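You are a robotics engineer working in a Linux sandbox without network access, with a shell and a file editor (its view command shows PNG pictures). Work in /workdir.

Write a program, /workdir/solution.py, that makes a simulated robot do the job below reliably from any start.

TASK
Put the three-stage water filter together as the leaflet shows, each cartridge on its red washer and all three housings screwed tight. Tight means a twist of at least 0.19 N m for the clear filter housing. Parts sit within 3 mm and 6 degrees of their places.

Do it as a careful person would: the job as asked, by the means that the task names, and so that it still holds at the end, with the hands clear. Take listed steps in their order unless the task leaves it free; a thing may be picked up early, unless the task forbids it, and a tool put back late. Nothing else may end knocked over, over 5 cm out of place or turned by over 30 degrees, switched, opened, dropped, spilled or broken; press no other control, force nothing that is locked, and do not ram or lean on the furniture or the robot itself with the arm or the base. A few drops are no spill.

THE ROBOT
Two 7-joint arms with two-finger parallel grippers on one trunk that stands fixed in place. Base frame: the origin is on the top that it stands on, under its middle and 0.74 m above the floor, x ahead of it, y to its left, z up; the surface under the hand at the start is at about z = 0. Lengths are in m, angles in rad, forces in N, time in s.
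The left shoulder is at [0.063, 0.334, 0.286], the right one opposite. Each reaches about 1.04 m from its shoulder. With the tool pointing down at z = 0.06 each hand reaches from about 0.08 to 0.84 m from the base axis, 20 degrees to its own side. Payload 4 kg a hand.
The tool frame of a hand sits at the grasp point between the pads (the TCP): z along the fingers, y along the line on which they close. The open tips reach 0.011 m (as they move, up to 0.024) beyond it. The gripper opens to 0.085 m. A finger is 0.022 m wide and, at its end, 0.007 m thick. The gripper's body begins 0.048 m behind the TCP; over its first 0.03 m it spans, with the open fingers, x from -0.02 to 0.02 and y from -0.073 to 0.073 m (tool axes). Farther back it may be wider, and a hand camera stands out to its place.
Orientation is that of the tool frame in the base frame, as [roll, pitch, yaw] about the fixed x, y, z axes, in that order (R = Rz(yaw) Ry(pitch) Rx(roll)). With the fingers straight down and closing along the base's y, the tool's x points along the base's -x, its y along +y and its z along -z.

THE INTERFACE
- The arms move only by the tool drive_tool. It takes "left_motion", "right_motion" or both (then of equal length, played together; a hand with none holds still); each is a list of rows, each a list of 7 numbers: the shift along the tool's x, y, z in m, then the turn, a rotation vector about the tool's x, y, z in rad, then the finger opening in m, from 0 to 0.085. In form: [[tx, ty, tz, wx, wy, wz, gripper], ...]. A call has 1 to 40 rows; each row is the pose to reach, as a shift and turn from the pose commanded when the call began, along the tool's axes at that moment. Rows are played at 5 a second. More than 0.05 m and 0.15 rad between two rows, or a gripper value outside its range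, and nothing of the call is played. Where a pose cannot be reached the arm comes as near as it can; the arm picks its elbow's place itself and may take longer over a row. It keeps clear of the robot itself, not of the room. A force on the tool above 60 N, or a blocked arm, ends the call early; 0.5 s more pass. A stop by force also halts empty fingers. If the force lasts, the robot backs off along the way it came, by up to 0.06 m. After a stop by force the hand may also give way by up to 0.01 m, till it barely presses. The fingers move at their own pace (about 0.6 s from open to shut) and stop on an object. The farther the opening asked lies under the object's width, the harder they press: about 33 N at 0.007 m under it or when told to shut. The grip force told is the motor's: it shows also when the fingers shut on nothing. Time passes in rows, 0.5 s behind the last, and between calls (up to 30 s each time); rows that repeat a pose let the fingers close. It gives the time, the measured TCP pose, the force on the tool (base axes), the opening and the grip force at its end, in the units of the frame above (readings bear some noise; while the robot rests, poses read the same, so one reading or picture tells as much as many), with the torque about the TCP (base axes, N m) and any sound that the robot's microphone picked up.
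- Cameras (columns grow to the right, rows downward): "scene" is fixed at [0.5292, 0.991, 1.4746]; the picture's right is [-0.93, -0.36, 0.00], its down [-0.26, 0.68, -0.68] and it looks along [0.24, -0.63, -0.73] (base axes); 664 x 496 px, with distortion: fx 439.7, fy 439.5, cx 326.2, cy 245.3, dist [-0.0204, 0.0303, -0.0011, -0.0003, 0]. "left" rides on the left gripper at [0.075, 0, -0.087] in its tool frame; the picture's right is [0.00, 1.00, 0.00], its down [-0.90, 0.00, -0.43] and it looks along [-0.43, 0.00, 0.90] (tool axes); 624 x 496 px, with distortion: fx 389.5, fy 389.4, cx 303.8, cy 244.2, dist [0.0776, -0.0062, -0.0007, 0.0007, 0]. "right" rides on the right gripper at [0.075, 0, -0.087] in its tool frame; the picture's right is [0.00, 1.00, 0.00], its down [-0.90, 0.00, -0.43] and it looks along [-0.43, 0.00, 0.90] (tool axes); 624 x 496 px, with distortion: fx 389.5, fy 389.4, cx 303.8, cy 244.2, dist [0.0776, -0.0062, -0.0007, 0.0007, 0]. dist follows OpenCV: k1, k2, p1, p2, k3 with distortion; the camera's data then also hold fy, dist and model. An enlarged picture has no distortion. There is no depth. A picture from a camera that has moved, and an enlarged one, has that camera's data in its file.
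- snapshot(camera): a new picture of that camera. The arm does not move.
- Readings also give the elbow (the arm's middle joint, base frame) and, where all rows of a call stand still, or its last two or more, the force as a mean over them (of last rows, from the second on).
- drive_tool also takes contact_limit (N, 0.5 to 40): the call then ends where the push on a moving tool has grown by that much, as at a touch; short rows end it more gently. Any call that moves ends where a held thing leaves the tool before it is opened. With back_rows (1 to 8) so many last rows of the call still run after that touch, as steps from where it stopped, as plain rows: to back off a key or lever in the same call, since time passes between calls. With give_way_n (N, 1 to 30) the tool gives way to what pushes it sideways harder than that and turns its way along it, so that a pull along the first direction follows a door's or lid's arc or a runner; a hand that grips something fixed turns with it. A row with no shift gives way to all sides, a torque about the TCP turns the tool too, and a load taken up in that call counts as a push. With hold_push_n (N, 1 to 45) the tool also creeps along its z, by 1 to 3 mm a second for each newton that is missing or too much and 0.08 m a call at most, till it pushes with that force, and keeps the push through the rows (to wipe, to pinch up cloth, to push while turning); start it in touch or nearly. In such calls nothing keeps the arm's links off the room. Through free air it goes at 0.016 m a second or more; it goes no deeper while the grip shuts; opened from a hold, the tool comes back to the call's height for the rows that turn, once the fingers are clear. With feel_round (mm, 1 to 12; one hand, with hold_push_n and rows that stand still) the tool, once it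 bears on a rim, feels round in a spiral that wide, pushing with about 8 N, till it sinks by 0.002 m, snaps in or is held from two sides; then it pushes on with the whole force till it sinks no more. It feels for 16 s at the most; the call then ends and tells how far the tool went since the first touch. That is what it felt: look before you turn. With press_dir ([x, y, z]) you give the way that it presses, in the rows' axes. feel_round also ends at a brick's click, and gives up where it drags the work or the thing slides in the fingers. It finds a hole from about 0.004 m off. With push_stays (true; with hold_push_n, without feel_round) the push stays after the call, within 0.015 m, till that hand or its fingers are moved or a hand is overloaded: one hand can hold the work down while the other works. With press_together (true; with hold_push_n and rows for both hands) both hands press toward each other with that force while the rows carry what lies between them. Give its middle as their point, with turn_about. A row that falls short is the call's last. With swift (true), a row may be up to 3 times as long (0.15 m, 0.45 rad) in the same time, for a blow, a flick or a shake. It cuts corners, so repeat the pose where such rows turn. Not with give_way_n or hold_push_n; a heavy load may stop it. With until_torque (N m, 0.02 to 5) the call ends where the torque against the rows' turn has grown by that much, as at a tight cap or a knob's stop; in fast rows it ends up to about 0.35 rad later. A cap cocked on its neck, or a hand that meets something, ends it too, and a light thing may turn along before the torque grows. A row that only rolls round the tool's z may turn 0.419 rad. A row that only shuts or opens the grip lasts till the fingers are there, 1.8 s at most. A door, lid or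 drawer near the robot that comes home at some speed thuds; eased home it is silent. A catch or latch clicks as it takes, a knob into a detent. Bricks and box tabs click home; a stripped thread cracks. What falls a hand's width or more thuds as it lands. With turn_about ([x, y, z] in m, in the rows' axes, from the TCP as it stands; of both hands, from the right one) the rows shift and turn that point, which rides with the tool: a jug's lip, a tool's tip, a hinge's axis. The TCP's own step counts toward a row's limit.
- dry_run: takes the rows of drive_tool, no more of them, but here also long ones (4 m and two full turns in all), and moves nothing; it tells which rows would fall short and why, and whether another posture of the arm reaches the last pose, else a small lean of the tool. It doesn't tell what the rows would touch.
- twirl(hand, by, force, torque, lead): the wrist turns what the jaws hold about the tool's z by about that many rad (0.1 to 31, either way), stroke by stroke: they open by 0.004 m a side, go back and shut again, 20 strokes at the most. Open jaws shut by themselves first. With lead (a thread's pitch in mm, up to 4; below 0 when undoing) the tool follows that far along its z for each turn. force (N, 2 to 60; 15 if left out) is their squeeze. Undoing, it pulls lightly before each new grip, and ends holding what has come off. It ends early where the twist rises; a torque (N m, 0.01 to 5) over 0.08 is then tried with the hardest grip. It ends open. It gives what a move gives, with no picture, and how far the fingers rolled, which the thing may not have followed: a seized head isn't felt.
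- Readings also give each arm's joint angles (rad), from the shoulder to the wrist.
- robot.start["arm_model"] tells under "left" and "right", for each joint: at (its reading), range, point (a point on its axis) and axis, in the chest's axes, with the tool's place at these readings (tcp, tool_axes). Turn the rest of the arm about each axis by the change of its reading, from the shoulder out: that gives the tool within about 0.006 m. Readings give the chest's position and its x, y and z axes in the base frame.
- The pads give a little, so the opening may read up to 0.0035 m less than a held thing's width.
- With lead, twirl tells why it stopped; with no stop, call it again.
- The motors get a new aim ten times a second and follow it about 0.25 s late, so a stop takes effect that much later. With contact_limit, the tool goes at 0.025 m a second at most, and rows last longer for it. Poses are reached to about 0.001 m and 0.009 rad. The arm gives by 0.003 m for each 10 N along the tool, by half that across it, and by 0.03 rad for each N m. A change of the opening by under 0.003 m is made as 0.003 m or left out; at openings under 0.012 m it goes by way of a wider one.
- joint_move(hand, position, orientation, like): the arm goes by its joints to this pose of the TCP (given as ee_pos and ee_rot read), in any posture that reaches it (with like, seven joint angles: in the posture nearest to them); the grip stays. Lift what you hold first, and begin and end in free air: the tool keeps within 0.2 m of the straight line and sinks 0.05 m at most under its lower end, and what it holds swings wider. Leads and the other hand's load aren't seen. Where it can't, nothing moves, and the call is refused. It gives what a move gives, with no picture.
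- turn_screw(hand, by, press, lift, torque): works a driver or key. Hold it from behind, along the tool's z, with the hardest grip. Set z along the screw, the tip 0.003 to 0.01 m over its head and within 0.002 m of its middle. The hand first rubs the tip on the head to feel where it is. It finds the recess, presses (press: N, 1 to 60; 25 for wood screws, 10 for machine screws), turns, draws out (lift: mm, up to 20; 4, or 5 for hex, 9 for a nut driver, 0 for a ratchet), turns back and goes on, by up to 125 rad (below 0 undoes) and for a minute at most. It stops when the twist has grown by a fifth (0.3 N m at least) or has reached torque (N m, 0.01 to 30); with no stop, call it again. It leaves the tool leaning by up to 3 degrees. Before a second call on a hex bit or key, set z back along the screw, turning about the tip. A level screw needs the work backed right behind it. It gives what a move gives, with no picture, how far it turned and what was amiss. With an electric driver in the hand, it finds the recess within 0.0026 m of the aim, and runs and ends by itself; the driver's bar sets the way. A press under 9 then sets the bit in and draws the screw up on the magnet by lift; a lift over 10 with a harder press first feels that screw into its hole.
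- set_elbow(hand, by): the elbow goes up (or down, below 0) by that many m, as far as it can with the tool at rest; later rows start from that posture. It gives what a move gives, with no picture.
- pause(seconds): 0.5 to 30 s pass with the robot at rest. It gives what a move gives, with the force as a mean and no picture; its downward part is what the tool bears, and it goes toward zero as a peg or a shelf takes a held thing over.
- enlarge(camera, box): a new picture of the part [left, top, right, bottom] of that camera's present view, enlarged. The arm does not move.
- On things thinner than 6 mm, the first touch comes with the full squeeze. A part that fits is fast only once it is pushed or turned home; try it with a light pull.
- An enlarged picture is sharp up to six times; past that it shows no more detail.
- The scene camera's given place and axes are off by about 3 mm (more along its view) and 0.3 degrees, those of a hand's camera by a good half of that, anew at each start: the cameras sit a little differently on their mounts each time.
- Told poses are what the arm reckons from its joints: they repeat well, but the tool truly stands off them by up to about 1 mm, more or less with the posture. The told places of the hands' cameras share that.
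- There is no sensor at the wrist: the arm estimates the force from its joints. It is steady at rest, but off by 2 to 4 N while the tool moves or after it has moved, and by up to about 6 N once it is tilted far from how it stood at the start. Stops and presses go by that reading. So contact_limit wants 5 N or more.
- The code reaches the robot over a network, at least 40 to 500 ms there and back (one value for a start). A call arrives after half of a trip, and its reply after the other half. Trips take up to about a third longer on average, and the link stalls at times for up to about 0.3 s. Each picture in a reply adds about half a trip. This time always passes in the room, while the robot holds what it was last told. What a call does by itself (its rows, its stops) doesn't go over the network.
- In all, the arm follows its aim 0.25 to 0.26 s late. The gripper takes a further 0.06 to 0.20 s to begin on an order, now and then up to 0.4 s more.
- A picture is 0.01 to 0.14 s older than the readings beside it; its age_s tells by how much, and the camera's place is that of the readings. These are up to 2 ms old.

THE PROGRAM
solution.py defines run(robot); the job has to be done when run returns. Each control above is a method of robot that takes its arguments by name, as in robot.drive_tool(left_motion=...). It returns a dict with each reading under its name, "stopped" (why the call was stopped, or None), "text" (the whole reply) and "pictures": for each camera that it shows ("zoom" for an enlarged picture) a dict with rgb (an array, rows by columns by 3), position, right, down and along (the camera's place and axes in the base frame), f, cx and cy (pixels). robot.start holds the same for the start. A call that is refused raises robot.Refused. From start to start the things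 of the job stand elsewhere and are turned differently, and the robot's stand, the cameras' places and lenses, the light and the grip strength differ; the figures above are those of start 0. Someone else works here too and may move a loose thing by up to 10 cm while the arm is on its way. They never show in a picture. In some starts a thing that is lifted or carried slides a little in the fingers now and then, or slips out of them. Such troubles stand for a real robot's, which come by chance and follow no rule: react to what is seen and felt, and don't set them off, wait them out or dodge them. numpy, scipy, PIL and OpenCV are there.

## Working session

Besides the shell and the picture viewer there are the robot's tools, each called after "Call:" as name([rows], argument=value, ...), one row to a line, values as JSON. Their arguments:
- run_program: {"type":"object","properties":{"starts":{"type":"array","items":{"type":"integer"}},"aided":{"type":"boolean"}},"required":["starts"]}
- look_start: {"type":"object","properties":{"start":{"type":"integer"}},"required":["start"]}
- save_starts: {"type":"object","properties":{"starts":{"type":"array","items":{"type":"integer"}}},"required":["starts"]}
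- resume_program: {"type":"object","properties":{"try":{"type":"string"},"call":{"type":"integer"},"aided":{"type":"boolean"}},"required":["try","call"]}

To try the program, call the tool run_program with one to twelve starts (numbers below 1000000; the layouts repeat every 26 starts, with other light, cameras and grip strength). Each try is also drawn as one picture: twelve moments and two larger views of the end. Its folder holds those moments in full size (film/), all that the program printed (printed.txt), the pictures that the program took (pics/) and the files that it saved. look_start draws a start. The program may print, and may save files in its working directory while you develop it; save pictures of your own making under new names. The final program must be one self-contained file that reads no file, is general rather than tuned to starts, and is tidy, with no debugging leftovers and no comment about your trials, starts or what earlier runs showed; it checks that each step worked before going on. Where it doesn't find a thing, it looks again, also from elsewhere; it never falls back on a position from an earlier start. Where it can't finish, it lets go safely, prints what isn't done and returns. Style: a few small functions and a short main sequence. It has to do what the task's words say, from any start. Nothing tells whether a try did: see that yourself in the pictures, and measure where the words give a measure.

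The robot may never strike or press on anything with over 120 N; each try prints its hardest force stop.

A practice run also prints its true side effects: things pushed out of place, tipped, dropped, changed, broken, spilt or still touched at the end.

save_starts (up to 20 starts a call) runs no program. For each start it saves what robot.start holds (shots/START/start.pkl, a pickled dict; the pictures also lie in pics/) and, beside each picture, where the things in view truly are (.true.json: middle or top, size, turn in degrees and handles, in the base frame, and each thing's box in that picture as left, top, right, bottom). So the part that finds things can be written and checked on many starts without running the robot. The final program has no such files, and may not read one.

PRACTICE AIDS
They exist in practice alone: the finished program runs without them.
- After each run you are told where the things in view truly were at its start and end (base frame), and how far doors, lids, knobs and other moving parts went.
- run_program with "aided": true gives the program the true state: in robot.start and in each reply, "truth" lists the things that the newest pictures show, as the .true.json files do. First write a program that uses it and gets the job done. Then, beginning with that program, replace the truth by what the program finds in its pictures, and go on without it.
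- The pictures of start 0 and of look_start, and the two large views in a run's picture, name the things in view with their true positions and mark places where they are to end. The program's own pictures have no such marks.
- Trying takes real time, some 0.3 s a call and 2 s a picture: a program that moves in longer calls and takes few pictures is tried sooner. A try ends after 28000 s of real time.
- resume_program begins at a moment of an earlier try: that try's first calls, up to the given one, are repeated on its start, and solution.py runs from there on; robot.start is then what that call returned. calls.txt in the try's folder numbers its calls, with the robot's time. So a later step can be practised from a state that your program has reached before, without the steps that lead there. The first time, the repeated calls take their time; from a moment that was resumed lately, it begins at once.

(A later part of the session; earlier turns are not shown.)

```bash
cd /workdir/dev && ls && cat build.sh && wc -l p*.py && cat p1_geo.py p2_arm.py
```

```text
aid.py
build.sh
cal.py
cal2.py
cam.py
data.py
drop.py
e1.py
e2.py
e3.py
e4.py
e5.py
e6.py
e7.py
e8.py
e9.py
ed.py
f1.py
f2.py
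f3.py
f4.py
f5.py
f6.py
g1.py
g2.py
g3.py
h1.py
h2.py
h3.py
h4.py
inject.py
k1.py
kin.py
layouts.pkl
layouts.py
lg.sh
lib0.py
log.py
lyingh.pkl
m1.py
m2.py
m3.py
mock.py
mont.py
old
p1_geo.py
p2_arm.py
p3a_bench.py
p3b_plan.py
p4a.py
p4b.py
p4c.py
p5_task.py
par.sh
r1.py
r2.py
r3.py
s1.py
seed1.py
seed2.py
seed3.py
shifts.pkl
t1.py
t2.py
t3.py
t4.py
t5.py
v1.py
v10.py
v11.py
v12.py
v13.py
v14.py
v2.py
v3.py
v4.py
v5.py
v6.py
v7.py
v8.py
v9.py
vd.py
vd2.py
w1.py
w2.py
w3.py
w4.py
w5.py
w6.py
w7.py
w8.py
w9.py
x1.py
#!/bin/bash
cd /workdir/dev; cat p1_geo.py p2_arm.py p3a_bench.py p3b_plan.py p4a.py p4b.py p4c.py p5_task.py "$@" > /workdir/solution.py; wc -l /workdir/solution.py
  152 p1_geo.py
  141 p2_arm.py
   65 p3a_bench.py
  180 p3b_plan.py
   56 p4a.py
  118 p4b.py
   97 p4c.py
  270 p5_task.py
 1079 total
"""Assembles the three-stage water filter: washers, cartridges, then the housings, screwed tight."""
from collections import Counter, namedtuple
from contextlib import suppress
from dataclasses import dataclass, field, replace
from itertools import chain, product

import cv2
import numpy as np
from scipy.spatial.transform import Rotation

X, Y, UP = np.eye(3)
LEVEL = np.array([X, Y])

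# Sizes in m. A part sits on its socket with its foot at the height `seat`, and waits at `rest`. It clears all that is
# there `entry` higher up, and has caught on something if it stops more than `snag` short. It is gripped `depth` under its
# top and `pad` from the fingertips, which come down `play` wider.
Kind = namedtuple("Kind", "name radius height seat rest entry snag depth pad play", defaults=[0.0] * 6)
WASHER = Kind("washer", 0.020, 0.005, 0.052, 0.013, 0.035, 0.009, 0.0025, 0.004, 0.010)
WHITE, BLACK, ORANGE = (Kind(colour + " cartridge", 0.020, 0.100, 0.057, 0.004, 0.028, 0.005, 0.015, 0.015, 0.018)
                        for colour in ("white", "black", "orange"))
HOUSING = Kind("housing", 0.028, 0.122, 0.049, 0.004, 0.123, 0.002, 0.015, 0.015, 0.018)
SOCKET = Kind("socket", 0.024, 0.032, 0.040)
SOCKETS = (-0.110, -0.025, 0.060)  # the stages, along the base from its middle toward the tap
BASE_TOP, PITCH, THREAD = 0.040, 0.003, 3 * 2 * np.pi
# The leaflet's steps, as (kind, stage)
STEPS = [(WASHER, 0), (WASHER, 1), (WASHER, 2), (WHITE, 0), (BLACK, 1), (ORANGE, 2), (HOUSING, 2), (HOUSING, 1), (HOUSING, 0)]


class Trouble(Exception):
    """A step did not work out."""


# ---------------------------------------------------------------- geometry

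def unit(v):
    return v / np.linalg.norm(v, axis=-1, keepdims=True)


def turn(axis, angles):
    return Rotation.from_rotvec(np.multiply.outer(np.asarray(angles, float), axis)).as_matrix()


def leaning(axis, start=UP):
    """The least turn that takes the direction `start` to this axis."""
    return Rotation.align_vectors([axis], [start])[0].as_matrix()


def heading(v):
    return np.arctan2(v[1], v[0])


def downward(yaw, tilt=0.0):
    """Tool axes with the fingers down and the camera's side facing `yaw`; `tilt` leans the wrist to that side."""
    return turn(UP, yaw) @ np.diag([1.0, -1.0, -1.0]) @ turn(Y, -tilt)


def circle(radius, z, count):
    a = np.arange(count) * 2 * np.pi / count
    return np.column_stack([radius * np.cos(a), radius * np.sin(a), np.full(count, z)])


def placed(pose, points):
    """Points of a thing that stands on the table at (x, y, yaw), in the robot's frame."""
    return points @ turn(UP, pose[2]).T + [pose[0], pose[1], 0]


def cylinder(a, b, radius):
    """A solid, given as its function of distance."""
    a, b = np.asarray(a, float), np.asarray(b, float)
    axis, half = unit(b - a), np.linalg.norm(b - a) / 2

    def distance(points):
        offset = points - (a + b) / 2
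        along = offset @ axis
        side = np.sqrt(np.maximum((offset ** 2).sum(-1) - along ** 2, 0)) - radius
        end = np.abs(along) - half
        return np.hypot(np.maximum(side, 0), np.maximum(end, 0)) + np.minimum(np.maximum(side, end), 0)
    return distance


def block(faces, pose=(0, 0, 0)):
    """A convex solid from faces (outward normal, offset), standing at (x, y, yaw)."""
    faces = np.array(faces, float)
    normals = faces[:, :3] @ turn(UP, pose[2]).T
    return lambda points: ((points - [pose[0], pose[1], 0]) @ normals.T - faces[:, 3]).max(-1)


def box(low, high, pose):
    return block(np.column_stack([np.vstack([np.eye(3), -np.eye(3)]), np.append(high, np.negative(low))]), pose)


def clearance(points, solids):
    return min(solid(points).min() for solid in solids)


def tip_reach(opening):
    """How far the fingertips stand beyond the TCP."""
    return 0.024 - 0.0575 + np.sqrt(0.0575 ** 2 - (opening / 2 - 0.006) ** 2)


def finger_points(opening):
    """Points on one finger and its links, in tool axes."""
    y, tip = opening / 2, tip_reach(opening)
    profile = [(0.011, y, tip), (0.011, y + 0.007, tip), (0.011, y + 0.013, tip - 0.008), (0.011, y + 0.013, tip - 0.022),
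               (0.014, y + 0.014, tip - 0.035), (0.014, y + 0.033, tip - 0.042), (0.019, y, tip - 0.055),
               (0.012, y / 2 + 0.051, tip / 2 - 0.05), (0.012, 0.070, -0.065)]
    return np.array([(a * x, y, z) for x, y, z in profile for a in (-1, 0, 1)])


def hand_points(opening):
    """Points on the gripper and its camera, in tool axes."""
    half = np.vstack([finger_points(opening), [(x, 0.070, -0.083) for x in (-0.012, 0.012)],
                      [(x, 0.014, z) for x, z in ((0.05, -0.105), (0.064, -0.09), (0.089, -0.078), (0.1, -0.1))],
                      [(x, y, -0.137) for x in (0.05, 0.08) for y in (0.016, 0.047)]])
    return np.vstack([half, half * [1, -1, 1], circle(0.038, -0.098, 10), circle(0.038, -0.14, 10)])


@dataclass(eq=False)
class Part:
    """A part's pose, and how well it showed there."""
    kind: Kind
    foot: np.ndarray
    axis: np.ndarray = field(default_factory=UP.copy)
    score: float = 0.0

    @property
    def middle(self):
        return self.foot + self.kind.height / 2 * self.axis

    @property
    def at_rest(self):
        return abs(self.foot[2] - self.kind.rest) < 1e-6

    @property
    def lying(self):
        return self.axis[2] < 0.7

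    def solid(self):
        return cylinder(self.foot, self.foot + self.kind.height * self.axis, self.kind.radius)

    def points(self, margin=0.0):
        heights = np.linspace(-margin, self.kind.height + margin, 2 + int(self.kind.height / 0.05))
        return self.foot + np.vstack([circle(self.kind.radius + margin, z, 12) for z in heights]) @ leaning(self.axis).T

    def grasp_place(self, axes, depth):
        """Where the TCP is when the hand, turned to `axes`, grips it so far under its top."""
        return self.foot + (self.kind.height - depth) * self.axis - (tip_reach(2 * self.kind.radius) - self.kind.pad) * axes[:, 2]

    def carry(self, p, axes, target):
        """Where the tool pose (p, axes) goes when it moves with this part to the target's pose."""
        rotation = leaning(target.axis, self.axis)
        return target.foot + rotation @ (p - self.foot), rotation @ axes


# ---------------------------------------------------------------- the arms

LINK_RADIUS, WIDE = 0.05, 0.085
SWIVELS = np.radians(np.arange(-75, 76, 15))


def euler_zyz(axes):
    """Both sets of z, y, z joint angles that give these axes."""
    a = np.arctan2(axes[:, 1, 2], axes[:, 0, 2])
    b = np.arccos(np.clip(axes[:, 2, 2], -1, 1))
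    c = np.arctan2(axes[:, 2, 1], -axes[:, 2, 0])
    return np.column_stack([a, b, c]), np.column_stack([a - np.copysign(np.pi, a), -b, c - np.copysign(np.pi, c)])


class Arm:
    """One arm: its kinematics, its last readings and its moves."""

    def __init__(self, robot, side):
        self.robot, self.side, self.outward = robot, side, Y if side == "left" else -Y
        model, chest = robot.start["arm_model"][side], np.array(robot.start["chest position"])
        self.joints = list(zip(np.array(model["point"]) + chest, unit(np.array(model["axis"])), model["at"]))
        self.tool = np.array(model["tcp"]) + chest, np.array(model["tool_axes"]).T
        self.low, self.high = np.array(model["range"]).T
        points, axes, tcp, tool = (v[0] for v in self.forward(np.zeros(7)))
        self.signs, self.stretched = np.sign(axes.sum(1)), tool
        self.shoulder = np.append(points[0, :2], points[1, 2])
        self.lengths = np.diff([*points[[1, 3, 5], 2], tcp[2]])
        self.opening, self.load, self.other, self.camera = WIDE, None, None, None
        self.shunned = []  # postures that it failed to get to
        self.note(robot.start)

    def note(self, reply):
        """Takes over the readings of a reply; gives the reason if the call was stopped."""
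        self.p = np.array(reply[self.side + "_ee_pos"])
        self.axes = Rotation.from_euler("xyz", reply[self.side + "_ee_rot"]).as_matrix()
        self.q = np.array(reply[self.side + "_joint angles"])
        self.width, self.twist = reply[self.side + "_width"], reply[self.side + "_wrist_torque"][2]
        return reply["stopped"]

    def forward(self, q):
        """Joint points, joint axes, TCP and tool axes for rows of joint angles."""
        q = np.atleast_2d(q)
        rotation, shift, points, axes = np.tile(np.eye(3), (len(q), 1, 1)), np.zeros((len(q), 3)), [], []
        for (point, axis, at), angles in zip(self.joints, q.T):
            points.append(rotation @ point + shift)
            axes.append(rotation @ axis)
            rotation = rotation @ turn(axis, angles - at)
            shift = points[-1] - rotation @ point
        return np.stack(points, 1), np.stack(axes, 1), rotation @ self.tool[0] + shift, rotation @ self.tool[1]

    def postures(self, p, axes):
        """Rough joint angles for a tool pose, for each swing of the elbow; out of range where it is too far or near."""
        upper, fore, hand = self.lengths
        wrist = p - hand * axes[:, 2] - self.shoulder
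        d = np.linalg.norm(wrist)
        bend = np.arccos(np.clip((d * d - upper ** 2 - fore ** 2) / (2 * upper * fore), -1, 1))
        lift = np.arctan2(fore * np.sin(bend), upper + fore * np.cos(bend))
        shoulder = turn(wrist / d, SWIVELS) @ turn(UP, heading(wrist)) @ turn(Y, np.arccos(wrist[2] / d) - lift)
        rest = (shoulder @ turn(Y, bend)).transpose(0, 2, 1) @ axes @ self.stretched.T
        return self.signs * np.vstack([np.column_stack([a, np.full(len(a), bend), b])
                                       for a, b in product(euler_zyz(shoulder), euler_zyz(rest))])

    def follow(self, q, p, axes):
        """The joint angles near q that give a tool pose exactly."""
        for _ in range(4):
            points, hinges, tcp, tool = (v[0] for v in self.forward(q))
            error = np.append(p - tcp, Rotation.from_matrix(axes @ tool.T).as_rotvec())
            jacobian = np.hstack([np.cross(hinges, tcp - points), hinges])
            q = q + jacobian @ np.linalg.solve(jacobian.T @ jacobian + 1e-4 * np.eye(6), error)
        return q

    def slack(self, q):
        """How far the joints are from their ends, and the elbow from being stretched."""
        return np.minimum(np.minimum(q - self.low, self.high - q).min(-1), q[..., 3] - 0.35)

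    def link_points(self, q):
        points, _, tcp, tool = self.forward(q)
        elbow, wrist = points[:, 3], points[:, 5]
        return np.stack([self.shoulder + s * (elbow - self.shoulder) for s in (0.75, 1)]
                        + [elbow + s * (wrist - elbow) for s in (0.25, 0.5, 0.75, 1)]
                        + [tcp - s * tool[:, :, 2] for s in (0.25, 0.2)], 1)

    def body(self):
        return np.vstack([hand_points(self.width), *([self.load.points()] if self.load else [])])

    def hold(self, part):
        """Notes how a part sits between the fingers, which centre it."""
        self.load = Part(part.kind, (part.foot - self.p) @ self.axes * [1, 0, 1], unit(part.axis @ self.axes * [1, 0, 1]))

    def held(self):
        return Part(self.load.kind, self.p + self.axes @ self.load.foot, self.axes @ self.load.axis)

    def holds(self, kind):
        return self.opening < self.width - 0.003 and abs(self.width - 2 * kind.radius) < 0.006

    def column(self):
        return cylinder(self.shoulder * [1, 1, 0], self.shoulder + 0.05 * UP, LINK_RADIUS + 0.012)

    def solids(self, q):
        points, _, tcp, _ = (v[0] for v in self.forward(q))
        links = [(self.shoulder, points[3], LINK_RADIUS), (points[3], points[5], LINK_RADIUS), (points[5], tcp, 0.085)]
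        return [self.column()] + [cylinder(a - 0.04 * unit(b - a), b + 0.04 * unit(b - a), r + 0.012) for a, b, r in links]

    def look(self):
        picture = self.robot.snapshot(camera=self.side)["pictures"][self.side]
        self.camera = self.camera or Camera(picture, self.p, self.axes)
        return View(self.camera, picture["rgb"], self.p, self.axes, self.width)

    def drive(self, rows, **limits):
        rows = [[float(v) for v in row] for row in rows]
        return self.note(self.robot.drive_tool(**{self.side + "_motion": rows}, **limits))

    def slide(self, p, axes=None, step=0.03, **limits):
        """Moves the tool in a straight line; gives the reason if it was stopped."""
        shift = self.axes.T @ (p - self.p)
        twist = np.zeros(3) if axes is None else Rotation.from_matrix(self.axes.T @ axes).as_rotvec()
        count = int(np.clip(np.ceil(max(np.linalg.norm(shift) / step, np.linalg.norm(twist) / 0.12)), 1, 40))
        return self.drive([[*shift * i / count, *twist * i / count, self.opening] for i in range(1, count + 1)], **limits)

    def grip(self, opening):
        self.opening = opening
        return self.drive([[0] * 6 + [opening]])

    def spin(self, angle, down, **limits):
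        """Turns the tool about one of its own directions, and follows the thread along it."""
        angles = np.linspace(0, angle, 2 + int(abs(angle) / (0.4 if down[2] > 0.999 else 0.14)))[1:]
        return self.drive([[*a * PITCH / (2 * np.pi) * down, *a * down, self.opening] for a in angles], **limits)

    def swing(self, q, halvings=2):
        """Goes to a posture by the joints, in halves if that is refused; gives the reason if it was stopped."""
        _, _, p, axes = (v[0] for v in self.forward(q))
        orientation = Rotation.from_matrix(axes).as_euler("xyz")
        try:
            return self.note(self.robot.joint_move(hand=self.side, position=p.tolist(),
                                                   orientation=orientation.tolist(), like=q.tolist()))
        except self.robot.Refused as refusal:
            if not halvings:
                return f"refused: {refusal}"
        return self.swing((self.q + q) / 2, halvings - 1) or self.swing(q, halvings - 1)
```

```bash
cd /workdir/dev && cat p3a_bench.py p3b_plan.py
```

```text
# ---------------------------------------------------------------- what stands where

# The robot's mast, and the unseen room behind it
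REAR = [cylinder([0.02, 0, 0], [0.02, 0, 0.1], 0.065), cylinder([0.005, 0, 0.08], [-0.165, 0, 0.85], 0.03), block([[1, 0, 0, -0.2]])]
PLATE = np.array(list(product((-0.16, 0.16), (-0.055, 0.055), (0, BASE_TOP))))
LEAFLET = np.array([(x, y, z) for x, z in ((0.1, 0), (-0.1, 0), (-0.05, 0.27)) for y in (-0.215, 0.215)])


def beyond(point, direction):
    """The room past a point, which the robot has not looked at; it may use a little more low down and beside its shoulders."""
    normal, offset = -direction, -point @ direction
    return [block([[*normal, offset - 0.04]]), block([[*normal, offset], [-1, 0, 0, -0.18], [0, 0, -1, -0.28]])]


@dataclass
class Bench:
    """What the robot knows of the table."""
    base: np.ndarray = None  # (x, y, yaw)
    leaflet: np.ndarray = None  # (x, y, yaw)
    loose: list = field(default_factory=list)
    homes: list = field(default_factory=list)  # the parts as they waited on their trays
    bumps: list = field(default_factory=list)  # solids where a fingertip met something unseen
    fitted: list = field(default_factory=list)  # the steps that are done
    turned: list = field(default_factory=lambda: [0.0] * 3)  # how far each housing is screwed on
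    tight: list = field(default_factory=list)  # the stages that are screwed down

    def seated(self, kind, stage):
        sunk = PITCH * min(self.turned[stage], THREAD) / (2 * np.pi) if kind is HOUSING else 0
        return Part(kind, placed(self.base, np.array([SOCKETS[stage], 0, kind.seat - sunk])))

    def stack(self, stage):
        """The socket of a stage and what is fitted on it."""
        return [self.seated(kind, stage) for kind, s in [(SOCKET, stage)] + self.fitted if s == stage]

    def limits(self):
        """The room past the two trays."""
        housings, others = (np.mean([home.foot for home in self.homes if (home.kind is HOUSING) == flag], 0) * [1, 1, 0]
                            for flag in (True, False))
        row = unit(others - housings)
        return beyond(others + 0.24 * row, row) + beyond(housings - 0.33 * row, -row)

    def furniture(self):
        leaflet = [[0, 1, 0, 0.215], [0, -1, 0, 0.215], [0.876, 0, 0.483, 0.089], [-0.985, 0, 0.171, 0.1], [0, 0, 1, 0.27]]
        return REAR + [box(PLATE[0], PLATE[-1], self.base), box([0.125, -0.063, 0], [0.139, 0.028, 0.213], self.base),
                       block(leaflet, self.leaflet)]

    def solids(self, *handled):
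        """The table and all else to keep clear of, but for these parts and the stacks that they stand on."""
        stacks = [stack for stack in map(self.stack, range(3))
                  if all(np.linalg.norm((part.foot - stack[0].foot)[:2]) > 0.015 for part in handled)]
        parts = [part for part in sum(stacks, self.loose) if part not in handled]
        return [block([[0, 0, 1, 0]])] + self.furniture() + self.limits() + self.bumps + [part.solid() for part in parts]

    def has_room(self, part):
        return clearance(np.vstack([part.points(), part.middle]), self.solids()[1:]) > 0.004

    def free_places(self, kind):
        """Where a part may be stood: on its tray, or on the table behind the trays."""
        behind = placed([0, 0, self.base[2]], 0.2 * Y)
        behind *= np.sign(behind[:2] @ (self.leaflet - self.base)[:2])
        feet = [home.foot for home in self.homes if home.kind.rest == kind.rest]
        feet += [home.foot * [1, 1, 0] + behind for home in self.homes if WASHER not in (home.kind, kind)]
        return [Part(kind, foot) for foot in feet if self.has_room(Part(kind, foot))]


# ---------------------------------------------------------------- planning

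YAWS = np.radians(np.arange(0, 360, 15))
TILTS = np.radians([0, 10, -10, 20, -20, 30, -30, -40])
LYING_TILTS = np.radians([45, -45, 60, -60, -75, -90, 90, 120, -120, 135, -135])
LIFT, STROKE_OPENING = 0.12, 0.066
Stance = namedtuple("Stance", "cost p axes q")  # the tool's pose at the work, and the posture from which it comes there
Plan = namedtuple("Plan", "arm part target pick put")


def gaps(arm, q, solids):
    """For each posture and solid, the gap to the arm, its hand and its load."""
    _, _, p, axes = arm.forward(q)
    links, riders = arm.link_points(q), p[:, None] + arm.body() @ axes.transpose(0, 2, 1)
    return np.column_stack([np.minimum(solid(links).min(1) - LINK_RADIUS, solid(riders).min(1)) for solid in solids])


def route(arm, goal, solids):
    """Postures that lead from the present one to the goal in straight, free joint moves; none if none are found."""
    need = np.minimum(0.025, gaps(arm, np.array([arm.q, goal]), solids).min(0) - 0.003)

    def free(a, b):
        q = np.linspace(a, b, 3 + int(np.abs(b - a) @ [30, 30, 20, 20, 12, 12, 4]))
        return all((gaps(arm, part, solids) >= need).all() for part in (q[::6], q))

    def shortened(path):
        last = next(i for i in range(len(path) - 1, 0, -1) if i == 1 or free(path[0], path[i]))
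        return [path[last]] + (shortened(path[last:]) if last < len(path) - 1 else [])

    if free(arm.q, goal):
        return [goal]
    random, trees = np.random.default_rng(0), ([[arm.q]], [[goal]])
    vias = arm.q + random.random((1500, 1)) * (goal - arm.q) + random.normal(0, np.linspace(0.1, 0.8, 1500)[:, None], (1500, 7))
    for via in vias[(arm.slack(vias) > 0.05) & (gaps(arm, vias, solids) >= need).all(1)]:
        nearest = [min(tree, key=lambda path: np.linalg.norm(path[-1] - via)) for tree in trees]
        joined = [free(path[-1], via) for path in nearest]
        if all(joined):
            return shortened(nearest[0] + [via] + nearest[1][::-1])
        if any(joined):
            trees[joined[1]].append(nearest[joined[1]] + [via])
    return []


def travel(arm, goal, solids):
    """Takes the arm along a free route, in pieces short enough for joint_move to run them straight."""
    def fail(reason):
        arm.shunned.append(goal)
        raise Trouble(f"the {arm.side} arm does not get on ({reason})")

    start = arm.q
    for end in route(arm, goal, solids + [arm.column()] + arm.other.solids(arm.other.q)) or fail("no free way"):
        pieces = 1 + int(np.linalg.norm((end - start) * [1, 1, 1, 1, 1, 1, 0.7]) / 1.15)
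        for q in np.linspace(start, end, pieces + 1)[1:]:
            stopped = arm.swing(q)
            if stopped or np.abs(arm.q - q).max() > 1:
                fail(stopped or "it took another posture")
        start = end


def make_room(arm, postures, solids):
    """Takes the other arm up and out of the space that this one is about to sweep."""
    idle, options = arm.other, []
    swept = [solid for a, b in zip([arm.q] + postures, postures) for q in np.linspace(a, b, 3) for solid in arm.solids(q)]
    if gaps(idle, idle.q, swept).min() > 0.08:
        return
    for x, y, yaw in product((0.25, 0.4, 0.52), (0.12, 0.25, 0.4, 0.55, 0.66), YAWS[::6]):
        stance = best_stance(idle, [(x * X + y * idle.outward + 0.4 * UP, downward(yaw))], solids, idle.q)
        if stance and gaps(idle, stance.q, solids).min() > 0.01:
            options.append((stance.cost + 150 * (np.maximum(0.15 - gaps(idle, stance.q, swept), 0) ** 2).sum(), stance.q))
    for _, q in sorted(options, key=lambda option: option[0])[:6]:
        if route(idle, q, solids + [idle.column()] + arm.solids(arm.q)):
            return travel(idle, q, solids)


def best_stance(arm, poses, solids, near):
    """The best way for the arm to pass through these tool poses; None if there is none."""
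    q = np.array([arm.postures(p, axes) for p, axes in poses])
    slack = np.minimum(arm.slack(q).min(0), np.abs(q[..., 5]).min(0) + 0.1)
    steady = (np.abs(np.diff(q[..., :6], axis=0)) < 0.9).all((0, 2)) & (np.abs(np.diff(q[..., 6], axis=0)) < 2).all(0)
    usable = np.flatnonzero((slack > 0.06) & steady)
    if not len(usable):
        return None
    links = arm.link_points(q[:, usable].reshape(-1, 7)).reshape(len(poses), len(usable), -1, 3)
    gap = np.min([solid(links).min((0, 2)) for solid in solids + [arm.other.column()]], 0) - LINK_RADIUS
    cost = (6 * np.maximum(0.35 - slack[usable], 0) + 30 * np.maximum(0.05 - gap, 0) + 0.4 * np.abs(SWIVELS[usable % len(SWIVELS)])
            + 2 * np.maximum(np.abs(q[0, usable, 2]) - 1.3, 0) + np.abs(q[0, usable] - near) @ [0.1, 0.1, 0.1, 0.1, 0.1, 0.1, 0.05]
            + sum(3 * (np.abs(q[0, usable] - bad).max(1) < 0.4) for bad in arm.shunned) + np.where(gap > 0.01, 0, np.inf))
    best = cost.argmin()
    return Stance(cost[best], *poses[-1], q[0, usable[best]]) if gap[best] > 0.01 else None


def from_above(kind, axes):
    return [LIFT * UP]


def past_camera(kind, axes):
    """Shifts from a part's seat that lead to where the camera sees the socket past, or through, the part in the hand."""
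    side = unit(axes[:, 0] * [1, 1, 0])
    aside = 0 if kind is HOUSING else 0.038 + 0.045 * axes[:, 2] @ side
    return [(kind.entry + rise) * UP - aside * side for rise in (0.04, 0)]


def work_stance(arm, part, grasp, way, solids, near):
    """The best stance for holding a part at its pose with a grasp (tilt, depth), coming by way(kind, axes)."""
    hand, outline, stances = hand_points(2 * part.kind.radius + part.kind.play), part.points(), []
    for axes in leaning(part.axis) @ downward(YAWS + heading(part.axis), grasp[0]):
        if abs(axes[2, 1]) > 0.1 or axes[2, 2] > 0.1:
            continue
        p, shifts = part.grasp_place(axes, grasp[1]), way(part.kind, axes)
        fingers = p + hand @ axes.T
        off_ground = fingers + np.outer(np.clip(outline[:, 2].min() + 0.012 - fingers[:, 2], 0, 0.016), UP)
        gap = min([clearance(off_ground, solids + [arm.column(), arm.other.column()])]
                  + [clearance(np.vstack([fingers, outline]) + shift, solids) for shift in shifts])
        stance = gap > 0.003 and best_stance(arm, [(p + shift, axes) for shift in [*shifts, 0]], solids, near)
        if stance:
            stances.append(stance._replace(cost=stance.cost + 150 * max(0.012 - gap, 0) + 10 * max(0.04 - gap, 0)))
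    return min(stances, key=lambda stance: stance.cost, default=None)


def grasps(part):
    """The ways to grip a part, as (tilt against its axis, depth under its top)."""
    if part.lying:
        return product(LYING_TILTS, part.kind.height * np.array([0.2, 0.33, 0.46, 0.62, 0.8]))
    return product(TILTS[:3] if part.kind is WASHER and not part.at_rest else TILTS, [part.kind.depth])


def plan_move(arms, bench, part, target, way):
    """The best arm and stances for taking a part to a target with one grasp; None if there are none."""
    lowest, best = np.inf, None
    for grasp, arm in product(grasps(part), arms):
        extra = 3 * abs(grasp[0])
        pick = extra < lowest and work_stance(arm, part, grasp, from_above, bench.solids(part), arm.q)
        put = pick and extra + pick.cost < lowest and work_stance(arm, target, grasp, way, bench.solids(part, target), pick.q)
        if put and extra + pick.cost + put.cost < lowest:
            lowest, best = extra + pick.cost + put.cost, Plan(arm, part, target, pick, put)
    return best


def stopovers(arms, bench, part, seat):
    """Poses from which a part gets to its seat: standing at a free place, or else lying there so that it can be stood up."""
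    bench = replace(bench, loose=[other for other in bench.loose if other is not part])
    places = [place for place in bench.free_places(part.kind) if plan_move(arms, bench, place, seat, past_camera)]
    places.sort(key=lambda place: np.linalg.norm(place.foot - part.foot))
    yield from places
    for place, axis in product(places if part.lying else [], circle(1, 0, 8)):
        laid = Part(part.kind, place.foot + part.kind.radius * UP - part.kind.height / 2 * axis, axis)
        if bench.has_room(laid) and plan_move(arms, bench, laid, place, from_above):
            yield laid


def plan_fit(arms, bench, seat):
    """A plan that takes a part to its seat or else, as a toppled one needs, a step nearer to that."""
    parts = sorted((part for part in bench.loose if part.kind is seat.kind), key=lambda part: np.linalg.norm(part.foot - seat.foot))
    direct = ((part, seat, past_camera) for part in parts if not part.lying)
    indirect = ((part, stopover, from_above) for part in parts for stopover in stopovers(arms, bench, part, seat))
    for move in chain(direct, indirect):
        plan = plan_move(arms, bench, *move)
        if plan:
            return plan
    raise Trouble(f"neither arm can take the {seat.kind.name} to its socket")


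def plan_strokes(arms, bench, housing):
    """The arm that screws a housing down, the angle of its strokes and the stance at which they begin."""
    solids, columns, options = bench.solids(housing), [arm.column() for arm in arms], []
    p = housing.grasp_place(downward(0), HOUSING.depth)
    for tilt in TILTS[:3]:
        gap = np.array([clearance(p + hand_points(STROKE_OPENING) @ axes.T, solids + columns) for axes in downward(YAWS, tilt)])
        for arm, steps, first in product(arms, (10, 8, 6, 4), range(len(YAWS))):
            sweep = first - np.arange(steps + 1)
            poses = [(p + rise * UP, downward(YAWS[i], tilt)) for rise, i in [(0.055, first), *product([0], sweep[::2])]]
            stance = gap[sweep].min() > 0.003 and best_stance(arm, poses, solids, arm.q)
            if stance:
                cost = stance.cost + 8 / steps + 150 * max(0.007 - gap[sweep].min(), 0)
                options.append((cost, arm, steps * YAWS[1], stance._replace(axes=poses[0][1])))
        if options:
            return min(options, key=lambda option: option[0])[1:]
    raise Trouble("neither arm can turn the housing")
```

```bash
cd /workdir/dev && cat p4a*.py p4b*.py p4c*.py
```

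```text
# ---------------------------------------------------------------- seeing

BRIGHT, RED, BLUE = np.eye(3)  # log brightness and two log colour ratios, whose steps do not depend on the light
CLEAR, FAIR, FAINT = 0.55, 0.45, 0.25  # scores, from a model that surely shows down to one that hardly does
# Each probe of a model is a point on an edge, the way out across it, the step in colour there and the thing's thickness.
Model = namedtuple("Model", "probes round gain")
Sighting = namedtuple("Sighting", "score origin axes")


class Camera:
    """A hand's camera: its lens, and where it sits in the tool's axes."""

    def __init__(self, picture, p, axes):
        lens = np.array([[picture["f"], 0, picture["cx"]], [0, picture.get("fy", picture["f"]), picture["cy"]], [0, 0, 1]])
        self.eye = (picture["position"] - p) @ axes
        self.matrix = lens @ [picture["right"], picture["down"], picture["along"]] @ axes
        self.maps = cv2.initUndistortRectifyMap(lens, np.array(picture.get("dist", np.zeros(5))), None, lens,
                                                picture["rgb"].shape[1::-1], cv2.CV_32FC1)

    def calibrate(self, views):
        """Corrects the camera's place by where the wide open fingers show."""
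        fingers = View(self, np.mean([view.rgb for view in views], 0), np.zeros(3), np.eye(3))
        self.eye = self.eye - refine([fingers], FINGERS, np.zeros(3), np.eye(3), 0.005 * np.eye(3)).origin


class View:
    """A picture taken with the tool at (p, axes); given their opening, the fingers are blanked out."""

    def __init__(self, camera, rgb, p, axes, opening=None):
        self.camera, self.rgb, self.p, self.axes, self.opening = camera, rgb, p, axes, opening
        logs = np.log(cv2.GaussianBlur(np.float32(rgb), (0, 0), 0.8) + 10)
        channels = logs @ np.float32([[1 / 3, 1, -1], [1 / 3, -2, 0], [1 / 3, 1, 1]])
        self.image = cv2.remap(channels, *camera.maps, cv2.INTER_LINEAR, borderValue=[np.nan] * 3)
        for side in (-1, 1) if opening else ():
            self.blank(p + finger_points(opening) * [1, side, 1] @ axes.T)

    def fresh(self):
        return View(self.camera, self.rgb, self.p, self.axes, self.opening)

    @property
    def eye(self):
        return self.p + self.axes @ self.camera.eye

    def pixels(self, points):
        image = (points - self.eye) @ (self.axes @ self.camera.matrix.T)
        return np.float32(image[..., :2] / np.maximum(image[..., 2:], 1e-3))

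    def colours(self, points):
        """The colours at rows of points; NaN where they are not in the picture."""
        return cv2.remap(self.image, self.pixels(points), None, cv2.INTER_LINEAR, borderValue=[np.nan] * 3)

    def blank(self, points):
        """Takes a convex thing out of the picture."""
        cv2.fillConvexPoly(self.image, cv2.convexHull(np.int32(self.pixels(points).clip(-3e4, 3e4).round())), [np.nan] * 3)


def arc(radius, z, way, step, span=(0, 180), count=10, thick=1.0):
    """Probes on a circle, over a span of degrees from the side that faces the camera; `way` is (outward, upward)."""
    a = np.radians(np.linspace(*span, 2 * count + 1)[1::2])
    outward = np.column_stack([np.cos(a), np.sin(a), 0 * a])
    return np.hstack([radius * outward + z * UP, way[0] * outward + way[1] * UP, np.tile([*step, thick], (count, 1))])


def line(a, b, way, step, count=4, thick=1.0):
    return np.hstack([np.linspace(a, b, 2 * count + 1)[1::2], np.tile([*way, *step, thick], (count, 1))])


def flank(radius, low, high, step, count=4, thick=1.0):
    """Probes on the outline of a cylinder's side."""
    return line([0.2 * radius, radius, low], [0.2 * radius, radius, high], Y, step, count, thick)


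def mirrored(round, *probes, gain=1.0):
    half = np.vstack(probes)
    return Model(np.vstack([half, half * [1, -1, 1, 1, -1, 1, 1, 1, 1, 1]]), round, gain)


def cartridge_model(side, lying):
    """A cartridge whose side differs from its white caps by this step."""
    pale = 2 * BRIGHT - 5 * BLUE
    bands = [arc(r, z, (-up, up), side, (0, 75), 3 if lying else 6, 0.004)
             for r, z, up in ((0.0193, 0.0066, -1), (0.02, 0.0918, 1)) if side.any()]
    if lying:
        ends = [arc(0.0195, z, (0, up), pale, count=6, thick=0.004) for z, up in ((0, -1), (0.1, 1))]
        return mirrored(True, flank(0.0194, 0.01, 0.09, pale + side, 8), *ends, *bands)
    hole = [arc(0.00645, 0.0984, (-1, 0), 3 * BRIGHT, span, count) for span, count in (((0, 100), 12), ((100, 180), 6))]
    return mirrored(True, *hole, arc(0.0199, 0.0984, (1, 0.5), pale, (90, 180), 8), flank(0.0194, 0.01, 0.07, pale + side, 6),
                    *(bands or [arc(0.02, 0, (1, -1), pale, (0, 75), 6, 0.002)]))


TINT, PAPER = 7 * BLUE - 2 * BRIGHT, 3 * BRIGHT - 8 * BLUE
SIDES = {WHITE: 0 * BLUE, BLACK: -4 * BRIGHT, ORANGE: -2 * BLUE - 2 * BRIGHT}
UPRIGHT = {
    WASHER: mirrored(True, arc(0.0202, 0.0005, (1, 0), 2 * RED, (0, 90), 8), arc(0.0202, 0.003, (1, 0), 2 * RED, (90, 180), 8),
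                     arc(0.006, 0.003, (-1, 0), 2 * RED, count=3)),
    HOUSING: mirrored(True, arc(0.028, 0.002, (1, -1), TINT, (0, 90), 8, 0.002), arc(0.0272, 0.0116, (-1, 1), 7 * BLUE, (0, 70), 5, 0.002),
                      arc(0.028, 0.0815, (0.3, -2), 7 * BLUE, (0, 75), 12), arc(0.0275, 0.1135, (-0.3, 2), 7 * BLUE, (0, 75), 12),
                      flank(0.0276, 0.084, 0.112, TINT, 4, 0.002), arc(0.0277, 0.1135, (1, 0.5), TINT, (80, 180), 12, 0.002), gain=1.5),
    SOCKET: mirrored(True, arc(0.0235, 0.001, (1, 0), 2 * BLUE, (0, 90), 6, 0.003), arc(0.0225, 0.0102, (1, 0), 2 * BLUE, (90, 180), 6, 0.003),
                     arc(0.0063, 0.0117, (1, 0), -2 * BLUE, (0, 90), 3), arc(0.0063, 0.0272, (1, 0), -2 * BLUE, (90, 180), 3)),
    **{kind: cartridge_model(side, False) for kind, side in SIDES.items()}}
LYING = {
    WASHER: UPRIGHT[WASHER],
    HOUSING: mirrored(True, *[arc(0.028, z, (0, up), 7 * BLUE, span, count, 0.004)
                              for z, up in ((0.002, -1), (0.0116, 1)) for span, count in (((0, 90), 8), ((90, 180), 3))],
                      flank(0.028, 0.003, 0.011, 7 * BLUE, 2, 0.003), flank(0.027, 0.02, 0.08, -4 * BRIGHT, 6, 0.002),
                      flank(0.0276, 0.084, 0.112, TINT, 4, 0.002), arc(0.024, 0.12, (0.5, 1), -3 * BRIGHT, count=4, thick=0.003), gain=1.3),
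    **{kind: cartridge_model(side, True) for kind, side in SIDES.items()}}
FIXTURES = {
    "base": mirrored(False, line([-0.15, 0.055, 0.037], [0.15, 0.055, 0.037], Y, PAPER, 8),
                     *[line([x, 0, 0.037], [x, 0.045, 0.037], np.sign(x) * X, PAPER, 5) for x in (-0.16, 0.16)],
                     *[arc(0.0235, 0.046, (1, 0), -3 * BRIGHT, count=4) + np.append(x, np.zeros(9)) for x in SOCKETS]),
    "leaflet": mirrored(False, line([0.096, 0, 0], [0.096, 0.21, 0], X, PAPER, 6), line([0.096, 0.21, 0], [0.023, 0.21, 0.13], Y, PAPER, 8))}
FINGERS = mirrored(False, line([0.011, 0.0435, 0.0087], [0.011, 0.0485, 0.0087], X + UP / 2, -2 * BRIGHT),
                   line([0.007, 0.0425, 0.0112], [-0.007, 0.0425, 0.0112], -Y, -2 * BRIGHT),
                   line([-0.0106, 0.0425, 0.005], [-0.0106, 0.0425, -0.022], -Y, -2 * BRIGHT))


def match(views, model, origins, axes, reach):
    """For each pose, how well the model's edges show there (up to about 1), judged from `reach` on either side of them."""
    point, way, step, thick = np.split(model.probes, [3, 6, 9], axis=1)
    pairs, count = np.vstack([point - way * np.minimum(reach, thick), point + way * reach]), len(point)
    total, seen = np.zeros((2, len(origins)))
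    for view in views:
        middles = origins + axes @ point.mean(0)
        inside = np.flatnonzero((np.abs(view.pixels(middles) - view.image.shape[1::-1] * np.array(0.5)) < 380).all(1))
        for rows in np.array_split(inside, 1 + len(inside) // 2000) if len(inside) else ():
            frames = axes[rows]
            if model.round:
                across = unit(np.cross(frames[:, :, 2], view.eye - origins[rows]))
                frames = np.stack([np.cross(across, frames[:, :, 2]), across, frames[:, :, 2]], 2)
            colours = view.colours(origins[rows, None] + pairs @ frames.transpose(0, 2, 1))
            steps = np.tanh(np.einsum("npc,pc->np", colours[:, :count] - colours[:, count:], np.float32(step)))
            total[rows] += np.nansum(steps, 1)
            seen[rows] += np.isfinite(steps).sum(1)
    return model.gain * total / (0.8 * seen + 0.2 * count * np.sqrt(len(views)))


def refine(views, model, origin, axes, shifts, turns=(), pivot=0 * UP):
    """The best pose near a guess. `shifts` and `turns` (about a point of the model) are the ways in which it may be off."""
    ways = np.array([[*way, 0, 0, 0] for way in shifts] + [[0, 0, 0, *way] for way in turns])
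    finest = 0.003 * min(np.linalg.norm(view.eye - origin - axes @ pivot) for view in views)
    coarsest = max(0.6 * np.abs(ways[:, :3]).max(), finest)

    def poses(amounts):
        change = amounts @ ways
        turned = Rotation.from_rotvec(change[:, 3:]).as_matrix() @ axes
        return origin + change[:, :3] + (axes - turned) @ pivot, turned

    random, mean, spread = np.random.default_rng(0), np.zeros(len(ways)), np.eye(len(ways)) / 3
    for reach in [*np.geomspace(coarsest, finest, 6), finest, finest, finest]:
        amounts = random.multivariate_normal(mean, spread, 100 * len(ways))
        best = amounts[np.argsort(-match(views, model, *poses(amounts), reach))[:10 * len(ways)]]
        mean, spread = best.mean(0), 1.5 * np.cov(best.T) + 0.15 * spread
    origins, turned = poses(mean[None])
    return Sighting(match(views, model, origins, turned, 2 * finest)[0], origins[0], turned[0])


def search(views, model, places, attitudes, spacing, count):
    """The best few distinct poses among all these places and attitudes."""
    scores = np.array([match(views, model, places, np.tile(axes, (len(places), 1, 1)), 0.8 * spacing) for axes in attitudes])
    best, found = scores.max(0), []
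    for _ in range(count):
        i = best.argmax()
        found.append((places[i], attitudes[scores[:, i].argmax()]))
        best[np.linalg.norm(places - places[i], axis=1) < 0.03] = -1
    return found


def grid(spacing, z, centre=(0.45, 0), reach=(0.45, 0.9)):
    x, y = np.meshgrid(*[np.arange(c - r, c + r, spacing) for c, r in zip(centre, reach)])
    return np.column_stack([x.ravel(), y.ravel(), np.full(x.size, z)])


def find_fixture(views, name, known=None):
    """The (x, y, yaw) of the base or the leaflet; it is looked for near its known pose, if there is one."""
    places, yaws = (grid(0.018, 0), YAWS) if known is None else (grid(0.018, 0, known[:2], (0.15, 0.15)), known[2] + YAWS[:7] - YAWS[3])
    starts = search(views, FIXTURES[name], places, turn(UP, np.append(yaws, yaws + YAWS[1] / 2)), 0.018, 6)
    best = max((refine(views, FIXTURES[name], *start, 0.018 * LEVEL, [0.1 * UP]) for start in starts), key=lambda seen: seen.score)
    if best.score < FAINT:
        raise Trouble(f"the {name} is not in sight")
    return np.append(best.origin[:2], heading(best.axes[:, 0]))


def examine(views, part, shifts, turns=(), pivot=None):
    """A part's best pose near its supposed one; the turns are about its middle, or so far over its foot."""
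    pivot = part.kind.height / 2 if pivot is None else pivot
    seen = refine(views, (LYING if part.lying else UPRIGHT)[part.kind], part.foot, leaning(part.axis), shifts, turns, pivot * UP)
    return Part(part.kind, seen.origin, seen.axes[:, 2], seen.score)


def at_rest(views, kind, place, shift):
    return examine(views, Part(kind, np.append(place[:2], kind.rest)), shift * LEVEL)


def anyhow(views, part, shift):
    """A part's pose near a guess: at rest on its tray, or lying as high and steep as supposed, unless it shows clearly better otherwise."""
    angle = shift / max(part.kind.height / 2, 0.03)
    free = examine(views, part, shift * np.eye(3), angle * leaning(part.axis).T[:2])
    plain = examine(views, part, shift * LEVEL, [angle * UP]) if part.lying else at_rest(views, part.kind, free.foot, shift)
    return plain if plain.score > (0.97 if part.lying and len(views) > 2 else 0.85) * free.score else free


def colour_fits(views, part):
    """Whether a cartridge has the right step in colour from its cap to its side."""
    steps = [np.full(3, np.nan)]
    for view in views:
        side = np.cross(np.cross(part.axis, unit(view.eye - part.middle)), part.axis)
        if np.linalg.norm(side) > 0.2:
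            cap, wall = view.colours(part.foot + np.array([[[0.0965, 0.019], [0.065, 0.02]]]) @ [part.axis, unit(side)])[0]
            steps.append(wall - cap)
    bright, _, blue = np.ma.median(np.ma.masked_invalid(steps), 0).filled(0)
    return part.kind not in SIDES or part.kind is (ORANGE if blue < -0.4 else BLACK if bright < -0.8 else WHITE)


def fallen_guesses(views, last):
    """Poses in which a part may have come down, near where it was last known to be."""
    kind, guesses = last.kind, [last]
    if kind is WASHER:
        heights, attitudes = (0.002, BASE_TOP, WASHER.seat + 0.008), [np.eye(3)]
    else:
        heights, attitudes = [kind.radius + 0.006], turn(UP, np.radians(np.arange(0, 360, 10))) @ turn(Y, np.pi / 2)
    for z in heights:
        for foot, axes in search(views, LYING[kind], grid(0.007, z, last.foot[:2], (0.35, 0.35)), attitudes, 0.007, 5):
            guess = Part(kind, foot, axes[:, 2])
            backward = kind in SIDES and (guess.middle - last.foot) @ guess.axis < 0
            guesses.append(Part(kind, foot + kind.height * guess.axis, -guess.axis) if backward else guess)
    return guesses


def find_part(views, kind, known):
    """The part of this kind that shows best: standing on its tray or else fallen near one of the known ones."""
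    places = search(views, UPRIGHT[kind], grid(0.005, kind.rest), [np.eye(3)], 0.005, 5)
    seen = [at_rest(views, kind, place, 0.005) for place, _ in places]
    if all(part.score < CLEAR or not colour_fits(views, part) for part in seen):
        seen += [anyhow(views, guess, 0.01) for last in known for guess in fallen_guesses(views, last)]
    seen = [part for part in seen if part.score > FAINT and colour_fits(views, part)]
    if not seen:
        raise Trouble(f"a {kind.name} is not in sight")
    return max(seen, key=lambda part: part.score)


def read_bench(views, bench):
    """Finds the base, the leaflet and all loose parts; each is taken out of the pictures once it is found."""
    def blank(*things):
        for view, points in product(views, things):
            view.blank(points)

    views = [view.fresh() for view in views]
    bench.base, bench.leaflet = find_fixture(views, "base", bench.base), find_fixture(views, "leaflet", bench.leaflet)
    blank(placed(bench.leaflet, LEAFLET), *[bench.seated(*step).points(0.003) for step in bench.fitted])
    seen = {last: anyhow(views, last, 0.01) for last in bench.loose}
    loose = [part for part in seen.values() if part.score > CLEAR]
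    blank(*[part.points(0.003) for part in loose])
    wanted = Counter(step[0] for step in STEPS if step not in bench.fitted) - Counter(part.kind for part in loose)
    for kind in wanted.elements():
        if kind is HOUSING:
            blank(placed(bench.base, 1.03 * PLATE))
        loose.append(find_part(views, kind, [last for last in seen if last.kind is kind and seen[last] not in loose]))
        blank(loose[-1].points(0.003))
    bench.loose, bench.homes = loose, bench.homes or [replace(part) for part in loose]


def confirm(view, bench, part, tolerance):
    """Checks that a part shows on the base where it is supposed to, and corrects the base's place by it."""
    seen = examine([view], part, 0.006 * LEVEL)
    if seen.score < FAINT or np.linalg.norm(seen.foot - part.foot) > tolerance:
        raise Trouble(f"the {part.kind.name} is not in its place")
    bench.base[:2] += (seen.foot - part.foot)[:2]
```

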